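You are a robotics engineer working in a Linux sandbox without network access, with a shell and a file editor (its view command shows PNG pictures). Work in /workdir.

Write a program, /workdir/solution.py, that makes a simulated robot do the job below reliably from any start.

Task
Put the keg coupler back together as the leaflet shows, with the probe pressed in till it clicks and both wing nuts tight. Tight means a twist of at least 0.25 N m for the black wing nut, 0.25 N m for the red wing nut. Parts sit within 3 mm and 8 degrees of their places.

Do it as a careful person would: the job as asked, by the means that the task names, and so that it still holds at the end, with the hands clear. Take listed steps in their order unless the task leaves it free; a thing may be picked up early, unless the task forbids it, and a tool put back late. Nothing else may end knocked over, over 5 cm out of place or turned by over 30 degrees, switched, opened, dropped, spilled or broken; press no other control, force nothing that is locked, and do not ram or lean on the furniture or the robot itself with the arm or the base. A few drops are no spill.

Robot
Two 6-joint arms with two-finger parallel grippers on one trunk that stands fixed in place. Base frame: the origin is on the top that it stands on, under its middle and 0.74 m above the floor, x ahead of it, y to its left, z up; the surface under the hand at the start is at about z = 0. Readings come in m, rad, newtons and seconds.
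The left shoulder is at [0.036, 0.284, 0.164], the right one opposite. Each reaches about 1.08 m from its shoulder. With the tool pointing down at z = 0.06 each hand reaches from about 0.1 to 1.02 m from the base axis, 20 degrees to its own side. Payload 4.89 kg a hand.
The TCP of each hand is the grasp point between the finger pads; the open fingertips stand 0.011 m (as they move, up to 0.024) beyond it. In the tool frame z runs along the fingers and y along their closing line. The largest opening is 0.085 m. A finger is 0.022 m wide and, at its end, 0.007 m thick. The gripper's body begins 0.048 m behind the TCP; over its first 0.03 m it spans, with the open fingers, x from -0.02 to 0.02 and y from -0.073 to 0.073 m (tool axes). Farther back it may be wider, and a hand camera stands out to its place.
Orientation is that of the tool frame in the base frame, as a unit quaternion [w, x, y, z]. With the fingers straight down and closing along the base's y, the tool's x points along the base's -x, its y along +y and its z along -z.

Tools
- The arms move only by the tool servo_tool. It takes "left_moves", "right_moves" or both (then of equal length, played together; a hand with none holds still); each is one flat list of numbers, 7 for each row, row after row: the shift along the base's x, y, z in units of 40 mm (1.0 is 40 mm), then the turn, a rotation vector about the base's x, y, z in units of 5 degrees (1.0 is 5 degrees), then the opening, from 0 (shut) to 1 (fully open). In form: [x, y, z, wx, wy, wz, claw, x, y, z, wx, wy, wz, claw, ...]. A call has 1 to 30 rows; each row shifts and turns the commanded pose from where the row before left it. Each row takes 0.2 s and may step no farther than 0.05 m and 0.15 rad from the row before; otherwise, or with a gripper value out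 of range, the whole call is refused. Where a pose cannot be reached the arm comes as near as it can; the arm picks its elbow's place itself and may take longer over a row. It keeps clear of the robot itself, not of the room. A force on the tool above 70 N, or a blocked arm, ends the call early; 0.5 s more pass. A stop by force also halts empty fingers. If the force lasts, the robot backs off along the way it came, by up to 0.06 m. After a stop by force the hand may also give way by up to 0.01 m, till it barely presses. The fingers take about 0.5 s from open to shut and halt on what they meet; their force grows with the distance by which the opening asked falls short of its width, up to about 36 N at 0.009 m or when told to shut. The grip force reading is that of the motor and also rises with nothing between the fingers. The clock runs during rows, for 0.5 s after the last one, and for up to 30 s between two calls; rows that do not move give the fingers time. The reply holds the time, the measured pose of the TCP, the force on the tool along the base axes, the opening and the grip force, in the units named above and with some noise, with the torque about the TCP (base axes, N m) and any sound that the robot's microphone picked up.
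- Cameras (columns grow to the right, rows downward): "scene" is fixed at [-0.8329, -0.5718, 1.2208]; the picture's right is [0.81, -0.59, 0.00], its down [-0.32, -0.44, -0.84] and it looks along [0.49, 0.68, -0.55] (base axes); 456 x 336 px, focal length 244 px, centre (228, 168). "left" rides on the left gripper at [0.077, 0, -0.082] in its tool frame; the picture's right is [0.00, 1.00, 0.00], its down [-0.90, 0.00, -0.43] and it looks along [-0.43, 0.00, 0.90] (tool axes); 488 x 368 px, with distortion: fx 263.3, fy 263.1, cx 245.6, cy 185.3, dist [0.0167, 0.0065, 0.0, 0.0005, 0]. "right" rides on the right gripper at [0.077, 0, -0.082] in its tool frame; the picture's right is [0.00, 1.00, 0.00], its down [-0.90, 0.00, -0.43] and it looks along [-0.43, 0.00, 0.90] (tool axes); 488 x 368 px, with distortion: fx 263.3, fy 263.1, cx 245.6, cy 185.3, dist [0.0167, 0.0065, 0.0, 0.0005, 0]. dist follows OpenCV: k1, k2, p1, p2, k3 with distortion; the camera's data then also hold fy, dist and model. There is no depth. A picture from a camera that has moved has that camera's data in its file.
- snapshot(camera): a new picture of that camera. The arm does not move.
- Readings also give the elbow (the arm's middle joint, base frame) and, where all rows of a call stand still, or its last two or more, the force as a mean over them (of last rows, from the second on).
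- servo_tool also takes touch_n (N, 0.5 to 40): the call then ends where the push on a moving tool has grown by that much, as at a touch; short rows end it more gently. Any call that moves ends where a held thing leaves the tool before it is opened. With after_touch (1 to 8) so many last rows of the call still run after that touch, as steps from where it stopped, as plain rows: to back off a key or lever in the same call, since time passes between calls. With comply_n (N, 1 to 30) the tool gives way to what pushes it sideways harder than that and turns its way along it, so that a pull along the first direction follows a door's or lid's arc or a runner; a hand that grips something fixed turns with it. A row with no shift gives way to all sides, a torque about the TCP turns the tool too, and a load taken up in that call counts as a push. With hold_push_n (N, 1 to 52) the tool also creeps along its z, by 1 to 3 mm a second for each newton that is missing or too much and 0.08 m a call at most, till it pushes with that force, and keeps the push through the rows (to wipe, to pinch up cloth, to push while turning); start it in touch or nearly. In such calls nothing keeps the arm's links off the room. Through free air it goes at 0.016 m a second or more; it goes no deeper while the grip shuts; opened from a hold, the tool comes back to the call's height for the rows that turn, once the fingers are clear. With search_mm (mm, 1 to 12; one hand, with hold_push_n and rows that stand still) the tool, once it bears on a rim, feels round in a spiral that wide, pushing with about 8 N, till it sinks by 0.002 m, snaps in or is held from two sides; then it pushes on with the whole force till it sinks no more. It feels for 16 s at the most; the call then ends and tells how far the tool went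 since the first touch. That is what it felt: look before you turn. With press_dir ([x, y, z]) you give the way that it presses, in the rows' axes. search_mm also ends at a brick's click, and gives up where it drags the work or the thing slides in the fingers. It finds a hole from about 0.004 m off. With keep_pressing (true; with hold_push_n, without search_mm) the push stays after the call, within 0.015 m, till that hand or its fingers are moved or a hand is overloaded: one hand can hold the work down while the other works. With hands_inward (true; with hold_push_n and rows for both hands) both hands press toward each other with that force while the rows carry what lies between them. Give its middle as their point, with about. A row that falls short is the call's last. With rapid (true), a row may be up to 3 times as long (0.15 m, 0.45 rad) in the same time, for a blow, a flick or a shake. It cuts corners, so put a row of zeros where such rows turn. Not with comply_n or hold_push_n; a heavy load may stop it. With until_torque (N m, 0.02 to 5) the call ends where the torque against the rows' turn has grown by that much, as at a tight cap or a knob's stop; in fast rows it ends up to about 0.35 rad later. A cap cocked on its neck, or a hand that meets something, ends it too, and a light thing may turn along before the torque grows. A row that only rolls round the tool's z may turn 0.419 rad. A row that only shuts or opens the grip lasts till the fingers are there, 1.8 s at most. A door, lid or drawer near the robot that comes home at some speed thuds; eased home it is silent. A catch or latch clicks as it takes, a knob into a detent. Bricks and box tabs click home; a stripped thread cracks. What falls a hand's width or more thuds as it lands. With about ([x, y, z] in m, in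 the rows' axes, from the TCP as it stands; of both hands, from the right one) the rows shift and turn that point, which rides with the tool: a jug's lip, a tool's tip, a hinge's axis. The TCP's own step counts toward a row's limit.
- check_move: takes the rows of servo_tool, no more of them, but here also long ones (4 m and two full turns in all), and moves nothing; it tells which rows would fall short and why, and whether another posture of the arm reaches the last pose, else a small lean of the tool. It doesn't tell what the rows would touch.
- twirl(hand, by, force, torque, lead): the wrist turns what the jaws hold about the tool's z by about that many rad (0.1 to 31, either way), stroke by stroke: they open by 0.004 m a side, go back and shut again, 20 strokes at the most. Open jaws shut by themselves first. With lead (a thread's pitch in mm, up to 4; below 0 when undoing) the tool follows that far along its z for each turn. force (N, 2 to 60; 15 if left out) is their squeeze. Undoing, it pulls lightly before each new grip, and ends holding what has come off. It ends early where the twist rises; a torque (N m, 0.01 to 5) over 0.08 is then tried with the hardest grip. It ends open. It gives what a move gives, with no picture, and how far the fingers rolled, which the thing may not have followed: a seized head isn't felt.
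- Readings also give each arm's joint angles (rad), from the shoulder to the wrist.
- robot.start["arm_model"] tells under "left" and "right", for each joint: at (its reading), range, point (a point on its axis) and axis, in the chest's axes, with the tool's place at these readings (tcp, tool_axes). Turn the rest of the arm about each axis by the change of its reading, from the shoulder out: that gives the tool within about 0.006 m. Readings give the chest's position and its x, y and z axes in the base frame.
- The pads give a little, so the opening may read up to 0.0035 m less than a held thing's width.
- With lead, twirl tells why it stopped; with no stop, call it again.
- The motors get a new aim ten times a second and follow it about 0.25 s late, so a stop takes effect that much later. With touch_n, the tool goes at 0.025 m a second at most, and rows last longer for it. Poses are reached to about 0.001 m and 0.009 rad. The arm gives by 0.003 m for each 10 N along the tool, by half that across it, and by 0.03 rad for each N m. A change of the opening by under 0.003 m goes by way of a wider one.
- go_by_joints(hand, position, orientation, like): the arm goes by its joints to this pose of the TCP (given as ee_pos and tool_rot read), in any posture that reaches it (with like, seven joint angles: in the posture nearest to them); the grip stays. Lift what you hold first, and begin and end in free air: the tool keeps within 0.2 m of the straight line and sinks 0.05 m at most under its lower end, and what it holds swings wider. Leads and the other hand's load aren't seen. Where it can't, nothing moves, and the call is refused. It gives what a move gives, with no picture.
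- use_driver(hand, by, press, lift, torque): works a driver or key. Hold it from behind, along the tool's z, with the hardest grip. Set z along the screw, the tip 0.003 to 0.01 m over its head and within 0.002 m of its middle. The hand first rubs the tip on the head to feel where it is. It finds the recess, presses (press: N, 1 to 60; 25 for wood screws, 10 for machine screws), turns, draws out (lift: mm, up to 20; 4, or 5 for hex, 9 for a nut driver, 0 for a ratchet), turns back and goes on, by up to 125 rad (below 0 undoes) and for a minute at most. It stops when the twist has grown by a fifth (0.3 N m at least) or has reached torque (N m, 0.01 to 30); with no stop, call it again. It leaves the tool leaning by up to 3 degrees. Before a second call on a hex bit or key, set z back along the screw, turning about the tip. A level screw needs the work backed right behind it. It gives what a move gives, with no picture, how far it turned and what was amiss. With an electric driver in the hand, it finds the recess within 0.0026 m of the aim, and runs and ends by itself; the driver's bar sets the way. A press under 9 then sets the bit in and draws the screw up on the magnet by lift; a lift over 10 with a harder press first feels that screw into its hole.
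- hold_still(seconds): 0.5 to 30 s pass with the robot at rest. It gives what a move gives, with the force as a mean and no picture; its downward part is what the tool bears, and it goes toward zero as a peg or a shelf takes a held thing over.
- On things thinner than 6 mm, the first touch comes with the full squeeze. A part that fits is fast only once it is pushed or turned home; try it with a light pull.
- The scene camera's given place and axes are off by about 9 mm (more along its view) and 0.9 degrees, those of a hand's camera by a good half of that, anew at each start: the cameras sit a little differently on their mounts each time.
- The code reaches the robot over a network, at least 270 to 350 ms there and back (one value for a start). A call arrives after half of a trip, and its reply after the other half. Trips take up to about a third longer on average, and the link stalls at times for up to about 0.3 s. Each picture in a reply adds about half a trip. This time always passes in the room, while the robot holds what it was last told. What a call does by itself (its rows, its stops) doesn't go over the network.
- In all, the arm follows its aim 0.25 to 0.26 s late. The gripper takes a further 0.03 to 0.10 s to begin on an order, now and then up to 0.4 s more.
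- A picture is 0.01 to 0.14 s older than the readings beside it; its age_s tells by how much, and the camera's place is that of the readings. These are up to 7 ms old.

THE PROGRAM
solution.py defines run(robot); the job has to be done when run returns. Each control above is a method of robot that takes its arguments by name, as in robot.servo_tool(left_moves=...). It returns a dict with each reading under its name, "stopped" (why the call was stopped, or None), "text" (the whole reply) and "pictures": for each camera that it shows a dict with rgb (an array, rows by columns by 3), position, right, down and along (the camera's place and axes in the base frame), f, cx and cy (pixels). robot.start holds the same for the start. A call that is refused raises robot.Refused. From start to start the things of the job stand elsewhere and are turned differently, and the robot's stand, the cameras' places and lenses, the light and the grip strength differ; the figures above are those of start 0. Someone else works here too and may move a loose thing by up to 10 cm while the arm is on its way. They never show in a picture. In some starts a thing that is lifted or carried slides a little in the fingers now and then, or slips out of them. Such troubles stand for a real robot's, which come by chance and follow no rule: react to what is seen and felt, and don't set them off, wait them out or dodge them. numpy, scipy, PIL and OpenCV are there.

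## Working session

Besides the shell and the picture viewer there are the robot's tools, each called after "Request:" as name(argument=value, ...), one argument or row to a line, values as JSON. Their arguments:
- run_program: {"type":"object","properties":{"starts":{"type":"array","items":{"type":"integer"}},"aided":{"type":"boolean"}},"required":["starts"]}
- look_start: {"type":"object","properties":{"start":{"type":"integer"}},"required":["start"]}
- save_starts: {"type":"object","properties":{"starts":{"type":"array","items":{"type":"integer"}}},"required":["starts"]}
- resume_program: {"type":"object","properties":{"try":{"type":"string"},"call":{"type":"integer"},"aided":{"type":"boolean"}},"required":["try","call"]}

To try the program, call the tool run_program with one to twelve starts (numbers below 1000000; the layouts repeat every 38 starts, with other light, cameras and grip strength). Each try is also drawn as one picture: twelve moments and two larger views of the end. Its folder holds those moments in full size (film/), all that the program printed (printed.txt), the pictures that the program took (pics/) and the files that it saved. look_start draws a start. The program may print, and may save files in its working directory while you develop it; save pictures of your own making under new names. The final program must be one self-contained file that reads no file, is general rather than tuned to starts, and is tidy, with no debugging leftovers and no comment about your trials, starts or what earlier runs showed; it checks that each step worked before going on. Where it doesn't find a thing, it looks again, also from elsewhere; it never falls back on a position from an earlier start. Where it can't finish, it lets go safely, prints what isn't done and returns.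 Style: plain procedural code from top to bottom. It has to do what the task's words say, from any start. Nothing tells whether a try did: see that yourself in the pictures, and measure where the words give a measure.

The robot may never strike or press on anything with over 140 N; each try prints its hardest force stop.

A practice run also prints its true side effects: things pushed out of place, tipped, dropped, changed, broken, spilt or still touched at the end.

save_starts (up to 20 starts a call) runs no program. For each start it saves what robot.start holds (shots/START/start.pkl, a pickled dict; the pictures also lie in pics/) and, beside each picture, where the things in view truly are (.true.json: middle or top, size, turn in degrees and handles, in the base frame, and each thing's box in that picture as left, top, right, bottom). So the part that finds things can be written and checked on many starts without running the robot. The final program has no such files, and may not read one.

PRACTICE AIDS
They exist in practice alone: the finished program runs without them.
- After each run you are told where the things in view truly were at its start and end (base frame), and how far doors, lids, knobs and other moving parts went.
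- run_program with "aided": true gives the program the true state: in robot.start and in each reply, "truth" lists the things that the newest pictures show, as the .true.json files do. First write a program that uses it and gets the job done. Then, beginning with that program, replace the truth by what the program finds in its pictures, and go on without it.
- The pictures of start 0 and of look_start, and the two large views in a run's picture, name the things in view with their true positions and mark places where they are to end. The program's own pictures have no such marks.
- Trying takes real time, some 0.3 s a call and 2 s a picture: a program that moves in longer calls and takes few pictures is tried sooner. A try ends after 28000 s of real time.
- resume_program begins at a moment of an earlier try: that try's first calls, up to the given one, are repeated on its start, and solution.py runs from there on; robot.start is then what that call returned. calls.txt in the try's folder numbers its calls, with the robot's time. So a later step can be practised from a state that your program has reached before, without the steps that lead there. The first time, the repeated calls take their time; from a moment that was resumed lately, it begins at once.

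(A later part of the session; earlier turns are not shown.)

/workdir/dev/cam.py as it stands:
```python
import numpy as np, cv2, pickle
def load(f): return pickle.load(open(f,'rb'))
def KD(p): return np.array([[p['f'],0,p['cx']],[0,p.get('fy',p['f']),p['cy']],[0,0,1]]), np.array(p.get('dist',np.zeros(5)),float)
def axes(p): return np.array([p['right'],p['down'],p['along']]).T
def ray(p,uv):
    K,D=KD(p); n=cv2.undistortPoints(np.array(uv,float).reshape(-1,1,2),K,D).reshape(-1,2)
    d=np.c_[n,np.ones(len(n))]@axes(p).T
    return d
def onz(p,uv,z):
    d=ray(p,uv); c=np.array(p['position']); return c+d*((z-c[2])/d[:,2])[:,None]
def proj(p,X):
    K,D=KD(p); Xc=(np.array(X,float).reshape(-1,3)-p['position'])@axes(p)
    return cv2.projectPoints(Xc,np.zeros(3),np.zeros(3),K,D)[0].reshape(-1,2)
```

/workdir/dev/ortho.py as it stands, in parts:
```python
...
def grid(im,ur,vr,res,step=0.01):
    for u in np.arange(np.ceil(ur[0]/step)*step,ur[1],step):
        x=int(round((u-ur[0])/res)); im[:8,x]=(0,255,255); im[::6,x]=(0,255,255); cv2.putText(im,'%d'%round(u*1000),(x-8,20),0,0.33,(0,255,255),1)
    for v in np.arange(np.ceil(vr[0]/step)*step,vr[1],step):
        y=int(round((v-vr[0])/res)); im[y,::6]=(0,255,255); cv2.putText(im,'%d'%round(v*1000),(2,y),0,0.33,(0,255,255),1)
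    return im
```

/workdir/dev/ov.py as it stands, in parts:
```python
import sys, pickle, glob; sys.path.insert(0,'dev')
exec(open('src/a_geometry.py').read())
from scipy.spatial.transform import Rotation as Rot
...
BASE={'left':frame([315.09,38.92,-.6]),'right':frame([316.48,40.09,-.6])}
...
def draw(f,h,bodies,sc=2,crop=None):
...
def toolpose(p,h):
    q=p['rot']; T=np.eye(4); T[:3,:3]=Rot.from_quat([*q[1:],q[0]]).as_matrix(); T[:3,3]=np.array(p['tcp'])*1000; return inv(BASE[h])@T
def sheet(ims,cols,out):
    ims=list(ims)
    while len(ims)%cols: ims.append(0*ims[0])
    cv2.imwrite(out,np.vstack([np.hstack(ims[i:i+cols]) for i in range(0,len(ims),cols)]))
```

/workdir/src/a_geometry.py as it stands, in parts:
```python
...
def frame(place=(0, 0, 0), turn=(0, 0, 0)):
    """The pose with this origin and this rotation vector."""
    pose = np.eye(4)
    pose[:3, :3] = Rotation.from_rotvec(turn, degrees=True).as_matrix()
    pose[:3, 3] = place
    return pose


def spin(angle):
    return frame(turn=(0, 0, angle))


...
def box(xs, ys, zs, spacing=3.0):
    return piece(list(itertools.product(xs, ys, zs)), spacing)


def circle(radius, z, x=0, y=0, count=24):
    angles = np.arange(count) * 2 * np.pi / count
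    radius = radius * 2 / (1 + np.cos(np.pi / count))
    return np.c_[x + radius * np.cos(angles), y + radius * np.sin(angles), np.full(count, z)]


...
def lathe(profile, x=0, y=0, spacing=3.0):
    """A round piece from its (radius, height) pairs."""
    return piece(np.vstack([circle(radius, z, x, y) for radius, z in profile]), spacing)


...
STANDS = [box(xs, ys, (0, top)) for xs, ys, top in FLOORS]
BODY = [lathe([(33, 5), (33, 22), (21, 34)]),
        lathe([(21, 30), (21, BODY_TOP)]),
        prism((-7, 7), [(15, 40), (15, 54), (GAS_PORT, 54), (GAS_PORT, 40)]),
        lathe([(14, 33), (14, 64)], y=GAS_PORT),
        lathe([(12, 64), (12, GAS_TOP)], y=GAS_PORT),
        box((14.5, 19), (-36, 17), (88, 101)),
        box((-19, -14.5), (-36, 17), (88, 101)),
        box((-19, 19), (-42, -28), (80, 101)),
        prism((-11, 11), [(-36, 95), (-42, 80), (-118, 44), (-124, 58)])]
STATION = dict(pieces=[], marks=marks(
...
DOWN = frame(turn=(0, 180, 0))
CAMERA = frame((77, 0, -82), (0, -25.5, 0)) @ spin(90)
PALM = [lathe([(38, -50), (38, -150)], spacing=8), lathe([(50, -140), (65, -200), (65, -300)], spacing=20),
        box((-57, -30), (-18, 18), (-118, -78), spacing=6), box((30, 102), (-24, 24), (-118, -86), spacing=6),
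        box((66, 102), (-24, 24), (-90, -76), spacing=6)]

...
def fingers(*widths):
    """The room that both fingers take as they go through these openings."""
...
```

View /workdir/v/a.png

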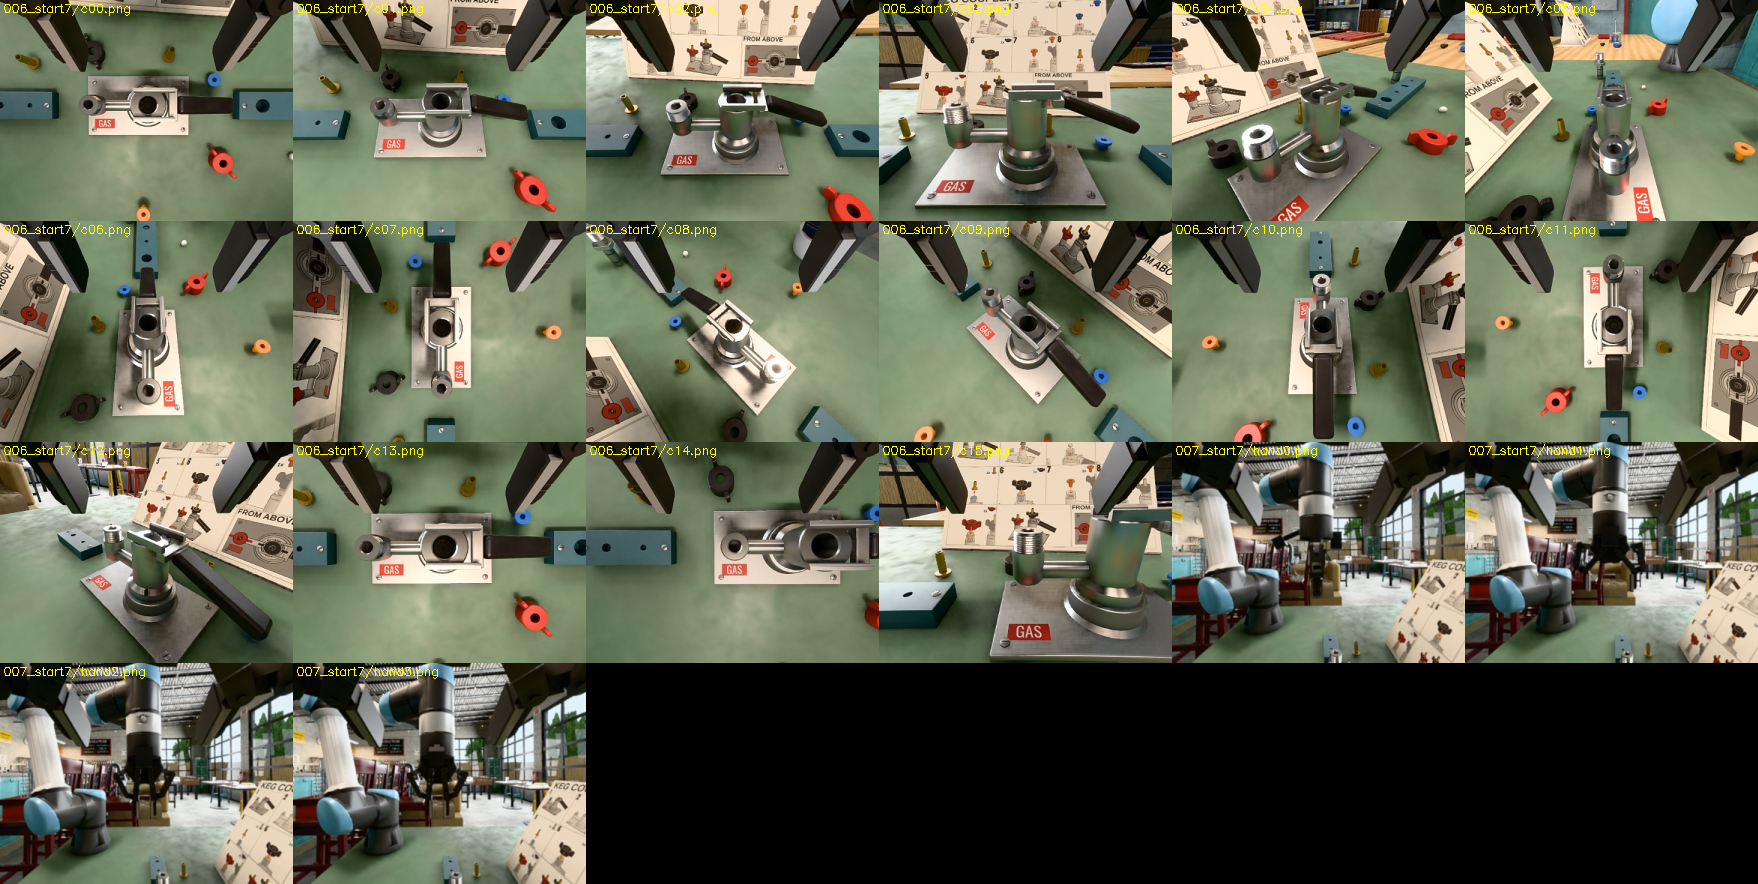

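```bash
cd /workdir; cat > dev/t4.py <<'E'
exec(open('dev/ov.py').read())
I=np.eye(4); print(CAMERA.round(3))
B=lambda p:[(STANDS+BODY,I),(fingers(85.),toolpose(p,'left'))]
ims=[draw(f'runs/006_start7/{n}.pkl','left',B) for n in ('c03','c13')]
for n,y,w in (('hand0',0,85.),('hand2',-90,21.)):
    T=inv(BASE['left'])@frame((280,120,220))@spin(y)@DOWN
    ims.append(cv2.resize(draw(f'runs/007_start7/{n}.pkl','right',[(fingers(w)+PALM,T)],3,(245,200,130)),(976,736)))
sheet(ims,2,'v/a.png')
E
python3 dev/t4.py
```

```text
[[  0.     -0.903  -0.431  77.   ]
 [  1.      0.      0.      0.   ]
 [  0.     -0.431   0.903 -82.   ]
 [  0.      0.      0.      1.   ]]
```

View /workdir/v/a.png

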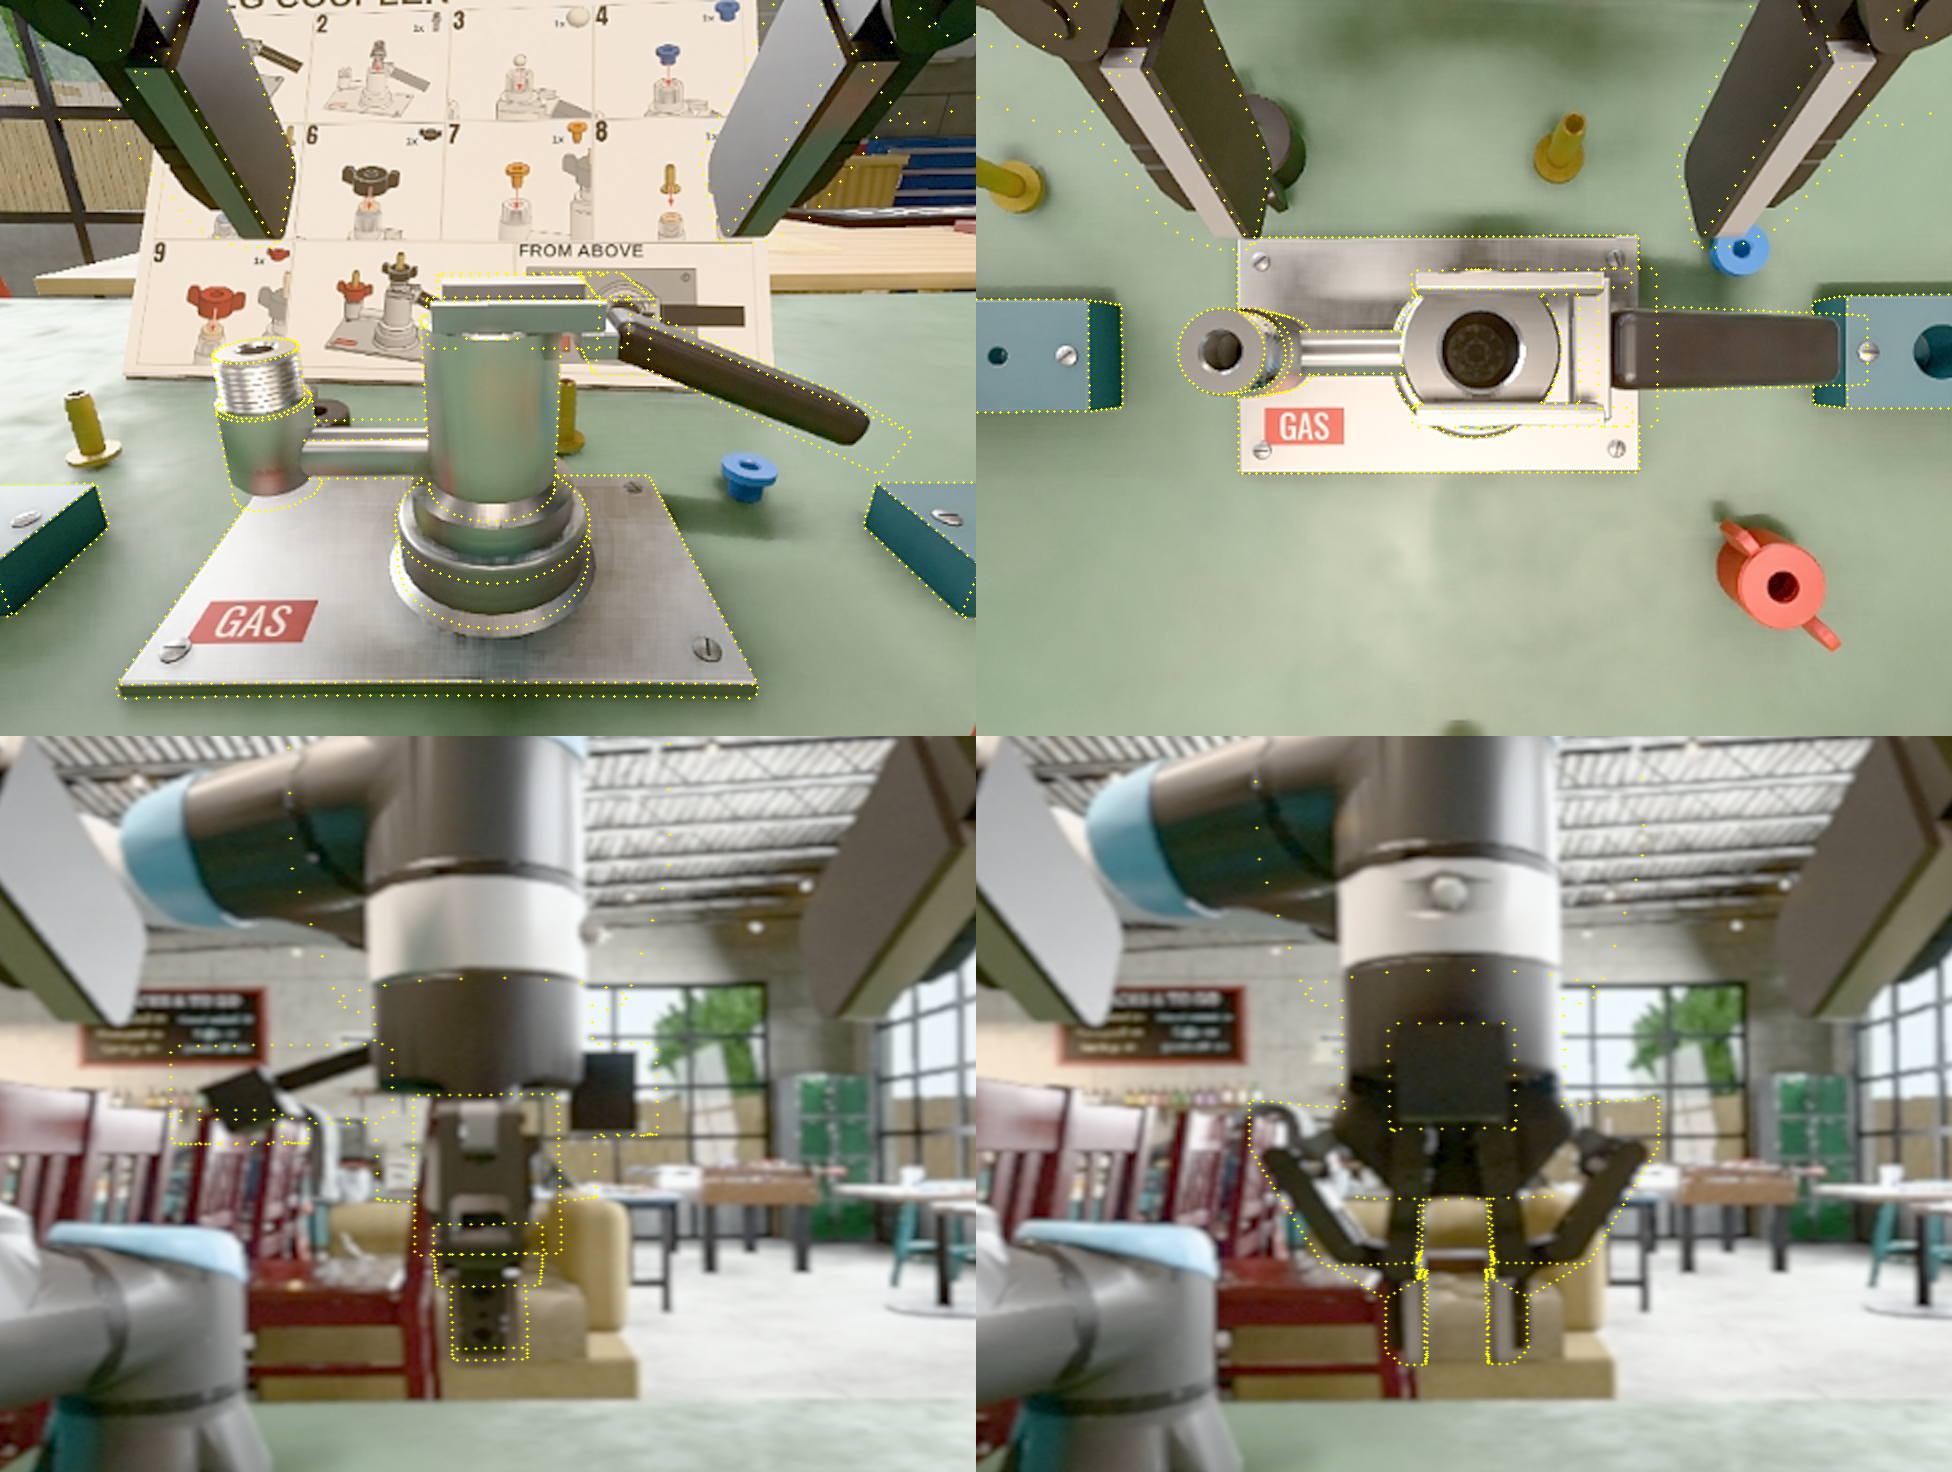

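```bash
cd /workdir; python3 - <<'E'
import re
s=open('src/a_geometry.py').read()
s=s.replace("lathe([(33, 5), (33, 22), (21, 34)])","lathe([(34, 5), (33, 24), (21, 36)])").replace("box((-19, 19), (-42, -28), (80, 101))","box((-19, 19), (-38, -26), (82, 101))")
s=s.replace("[(-36, 95), (-42, 80), (-118, 44), (-124, 58)]","[(-36, 95), (-40, 80), (-112, 48), (-118, 61)]").replace("lathe([(14, 33), (14, 64)]","lathe([(14, 36), (14, 64)]")
s=s.replace("""PALM = [lathe([(38, -50), (38, -150)], spacing=8), lathe([(50, -140), (65, -200), (65, -300)], spacing=20),
        box((-57, -30), (-18, 18), (-118, -78), spacing=6), box((30, 102), (-24, 24), (-118, -86), spacing=6),
        box((66, 102), (-24, 24), (-90, -76), spacing=6)]""","""PALM = [box((-21, 21), (-38, 38), (-90, -48), spacing=6), lathe([(39, -80), (39, -200)], spacing=8),
        lathe([(45, -170), (70, -200), (70, -300)], spacing=20),
        box((-58, -30), (-19, 19), (-118, -78), spacing=6), box((30, 102), (-24, 24), (-122, -78), spacing=6)]""")
open('src/a_geometry.py','w').write(s)
E
cat > dev/t5.py <<'E'
import sys; sys.path.insert(0,'dev')
from cam import *
import glob, json
import matplotlib; matplotlib.use('Agg'); import matplotlib.pyplot as plt
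fig,ax=plt.subplots(1,2,figsize=(19,10))
col={'check':'k','ball ':'b','brass':'y','gas c':'orange','black':'m','red w':'r','coupl':'c','table':'g','block':'teal','paper':'brown','plate':'gray'}
for s in range(20):
    for k in range(4):
        p=load(glob.glob(f'runs/00[45]_start{s}/ov{k}.pkl')[0]); im=p['rgb'].astype('f')
        g=(im[...,1]>im[...,0]*1.03)&(im[...,1]>im[...,2]*1.03); ref=np.median(im[g],0)
        if k in(0,3): print(s,k,ref,round(g.mean(),2),end=' | ' if k==0 else '\n')
        L=np.log((im+4)/(ref+4)); A=L[...,0]-L[...,1]; B=L[...,2]-L[...,1]; V=L[...,1]
        def add(name,u,v):
            ax[0].plot(A[v,u],B[v,u],'.',color=col[name],ms=3); ax[1].plot(A[v,u],V[v,u],'.',color=col[name],ms=3)
        r=np.random.default_rng(s); add('table',r.integers(100,400,20),r.integers(100,150,20))
        for t in json.load(open(glob.glob(f'runs/00[45]_start{s}/things.json')[0])):
            if t['name']=='leaflet': continue
            uv=proj(p,t['centre'])[0]
            if not(20<uv[0]<468 and 20<uv[1]<232): continue
            u,v=np.round(uv).astype(int); w=np.s_[v-9:v+10,u-9:u+10]; n=t['name'][:5]
            d=np.hypot(A[w],B[w]) if n not in('check','black','coupl') else (V[w] if n!='black' else A[w]-V[w])
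            o=np.argsort(-d.ravel())[{'check':[3,12],'black':[40,100],'red w':[40,120],'coupl':[10,30]}.get(n,[10,40])]
            add(n,u-9+o%19,v-9+o//19)
ax[0].grid(); ax[1].grid(); plt.tight_layout(); plt.savefig('v/a.png',dpi=90)
E
python3 dev/t5.py
```

```text
Traceback (most recent call last):
  File "/workdir/dev/t5.py", line 4, in <module>
    import matplotlib; matplotlib.use('Agg'); import matplotlib.pyplot as plt
    ^^^^^^^^^^^^^^^^^
ModuleNotFoundError: No module named 'matplotlib'
```

View /workdir/v/a.png

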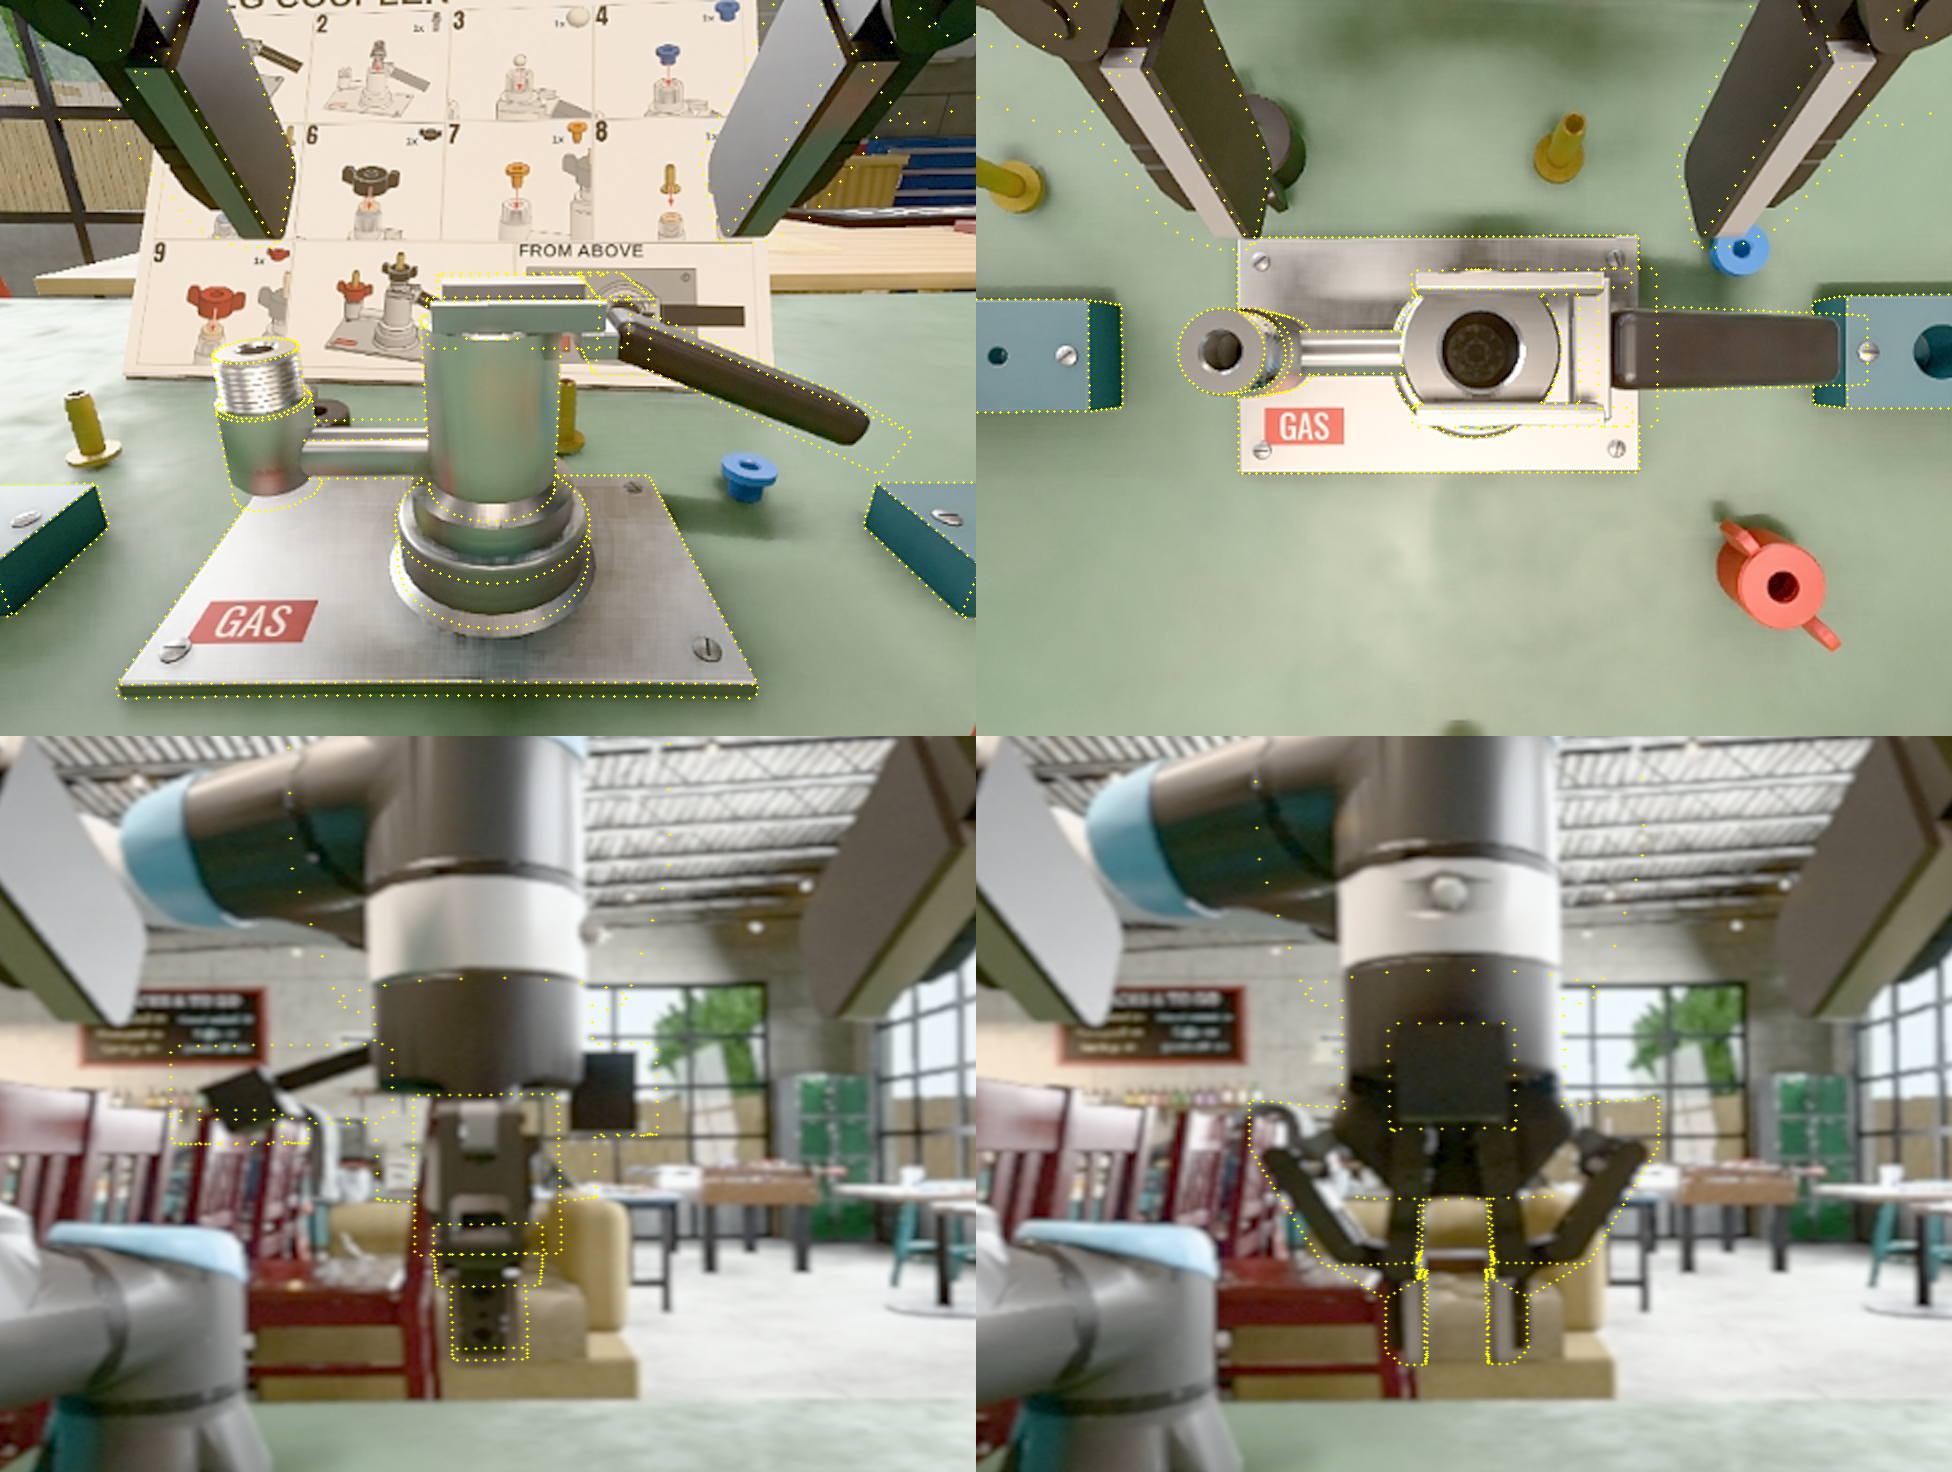

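```bash
cd /workdir; cat > dev/t5.py <<'E'
import sys; sys.path.insert(0,'dev')
from cam import *
import glob, json
P=np.full((600,1200,3),255,'u1')
for k in range(2):
    for t in np.arange(-2,2.1,.5):
        x=int(k*600+200+t*130); y=int(300-t*130) if k else int(220-t*130)
        cv2.line(P,(x,0),(x,600),(220,)*3); cv2.line(P,(k*600,y),(k*600+600,y),(220,)*3); cv2.putText(P,str(t),(x,595),0,.35,0); cv2.putText(P,str(t),(k*600,y),0,.35,0)
col={'check':(0,0,0),'ball ':(255,0,0),'brass':(0,200,200),'gas c':(0,130,255),'black':(255,0,255),'red w':(0,0,255),'coupl':(255,220,0),'table':(0,160,0)}
for s in range(20):
    for k in range(4):
        p=load(glob.glob(f'runs/00[45]_start{s}/ov{k}.pkl')[0]); im=p['rgb'].astype('f')
        g=(im[...,1]>im[...,0]*1.03)&(im[...,1]>im[...,2]*1.03); ref=np.median(im[g],0)
        if k in(0,3): print(s,k,ref,round(g.mean(),2),end=' | ' if k==0 or s%2==0 else '\n')
        L=np.log((im+8)/(ref+8)); A=L[...,0]-L[...,1]; B=L[...,2]-L[...,1]; V=L[...,1]
        def add(name,u,v):
            for a,b,c in zip(A[v,u],B[v,u],V[v,u]):
                cv2.circle(P,(int(200+a*130),int(220-b*130)),1,col[name],-1); cv2.circle(P,(int(800+a*130),int(300-c*130)),1,col[name],-1)
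        r=np.random.default_rng(s); add('table',r.integers(100,400,8),r.integers(100,150,8))
        for t in json.load(open(glob.glob(f'runs/00[45]_start{s}/things.json')[0])):
            if t['name']=='leaflet': continue
            uv=proj(p,t['centre'])[0]
            if not(20<uv[0]<468 and 20<uv[1]<232): continue
            u,v=np.round(uv).astype(int); w=np.s_[v-9:v+10,u-9:u+10]; n=t['name'][:5]
            d=np.hypot(A[w],B[w]) if n not in('check','black','coupl') else (V[w] if n!='black' else A[w]-V[w])
            o=np.argsort(-d.ravel())[{'check':[3,12],'black':[40,100],'red w':[40,120],'coupl':[10,30]}.get(n,[10,40])]
            add(n,u-9+o%19,v-9+o//19)
cv2.imwrite('v/b.png',P)
E
python3 dev/t5.py
```

```text
0 0 [ 86. 101.  75.] 0.63 | 0 3 [ 93. 109.  83.] 0.54 | 1 0 [ 84. 101.  79.] 0.66 | 1 3 [107. 133. 108.] 0.56
2 0 [77. 93. 69.] 0.66 | 2 3 [ 86. 104.  77.] 0.61 | 3 0 [129. 146. 110.] 0.64 | 3 3 [100. 113.  84.] 0.52
4 0 [ 79. 102.  84.] 0.66 | 4 3 [79. 99. 79.] 0.51 | 5 0 [102. 115.  80.] 0.72 | 5 3 [ 96. 104.  72.] 0.55
6 0 [ 93. 105.  72.] 0.6 | 6 3 [ 90. 100.  72.] 0.52 | 7 0 [114. 131. 101.] 0.69 | 7 3 [111. 128.  99.] 0.52
8 0 [103. 124.  99.] 0.59 | 8 3 [104. 130. 106.] 0.57 | 9 0 [67. 86. 63.] 0.62 | 9 3 [77. 90. 64.] 0.5
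10 0 [116. 139. 104.] 0.67 | 10 3 [ 98. 118.  89.] 0.58 | 11 0 [75. 94. 68.] 0.66 | 11 3 [74. 89. 62.] 0.5
12 0 [100. 117.  88.] 0.57 | 12 3 [ 96. 110.  83.] 0.51 | 13 0 [112. 122.  89.] 0.61 | 13 3 [116. 121.  84.] 0.21
14 0 [101. 110.  79.] 0.65 | 14 3 [ 93. 103.  75.] 0.51 | 15 0 [80. 97. 71.] 0.62 | 15 3 [ 84. 101.  72.] 0.58
16 0 [77. 92. 68.] 0.65 | 16 3 [70. 88. 68.] 0.52 | 17 0 [ 86. 100.  71.] 0.63 | 17 3 [ 88. 108.  82.] 0.63
18 0 [83. 99. 71.] 0.69 | 18 3 [71. 83. 58.] 0.51 | 19 0 [66. 79. 54.] 0.64 | 19 3 [86. 99. 72.] 0.5
```

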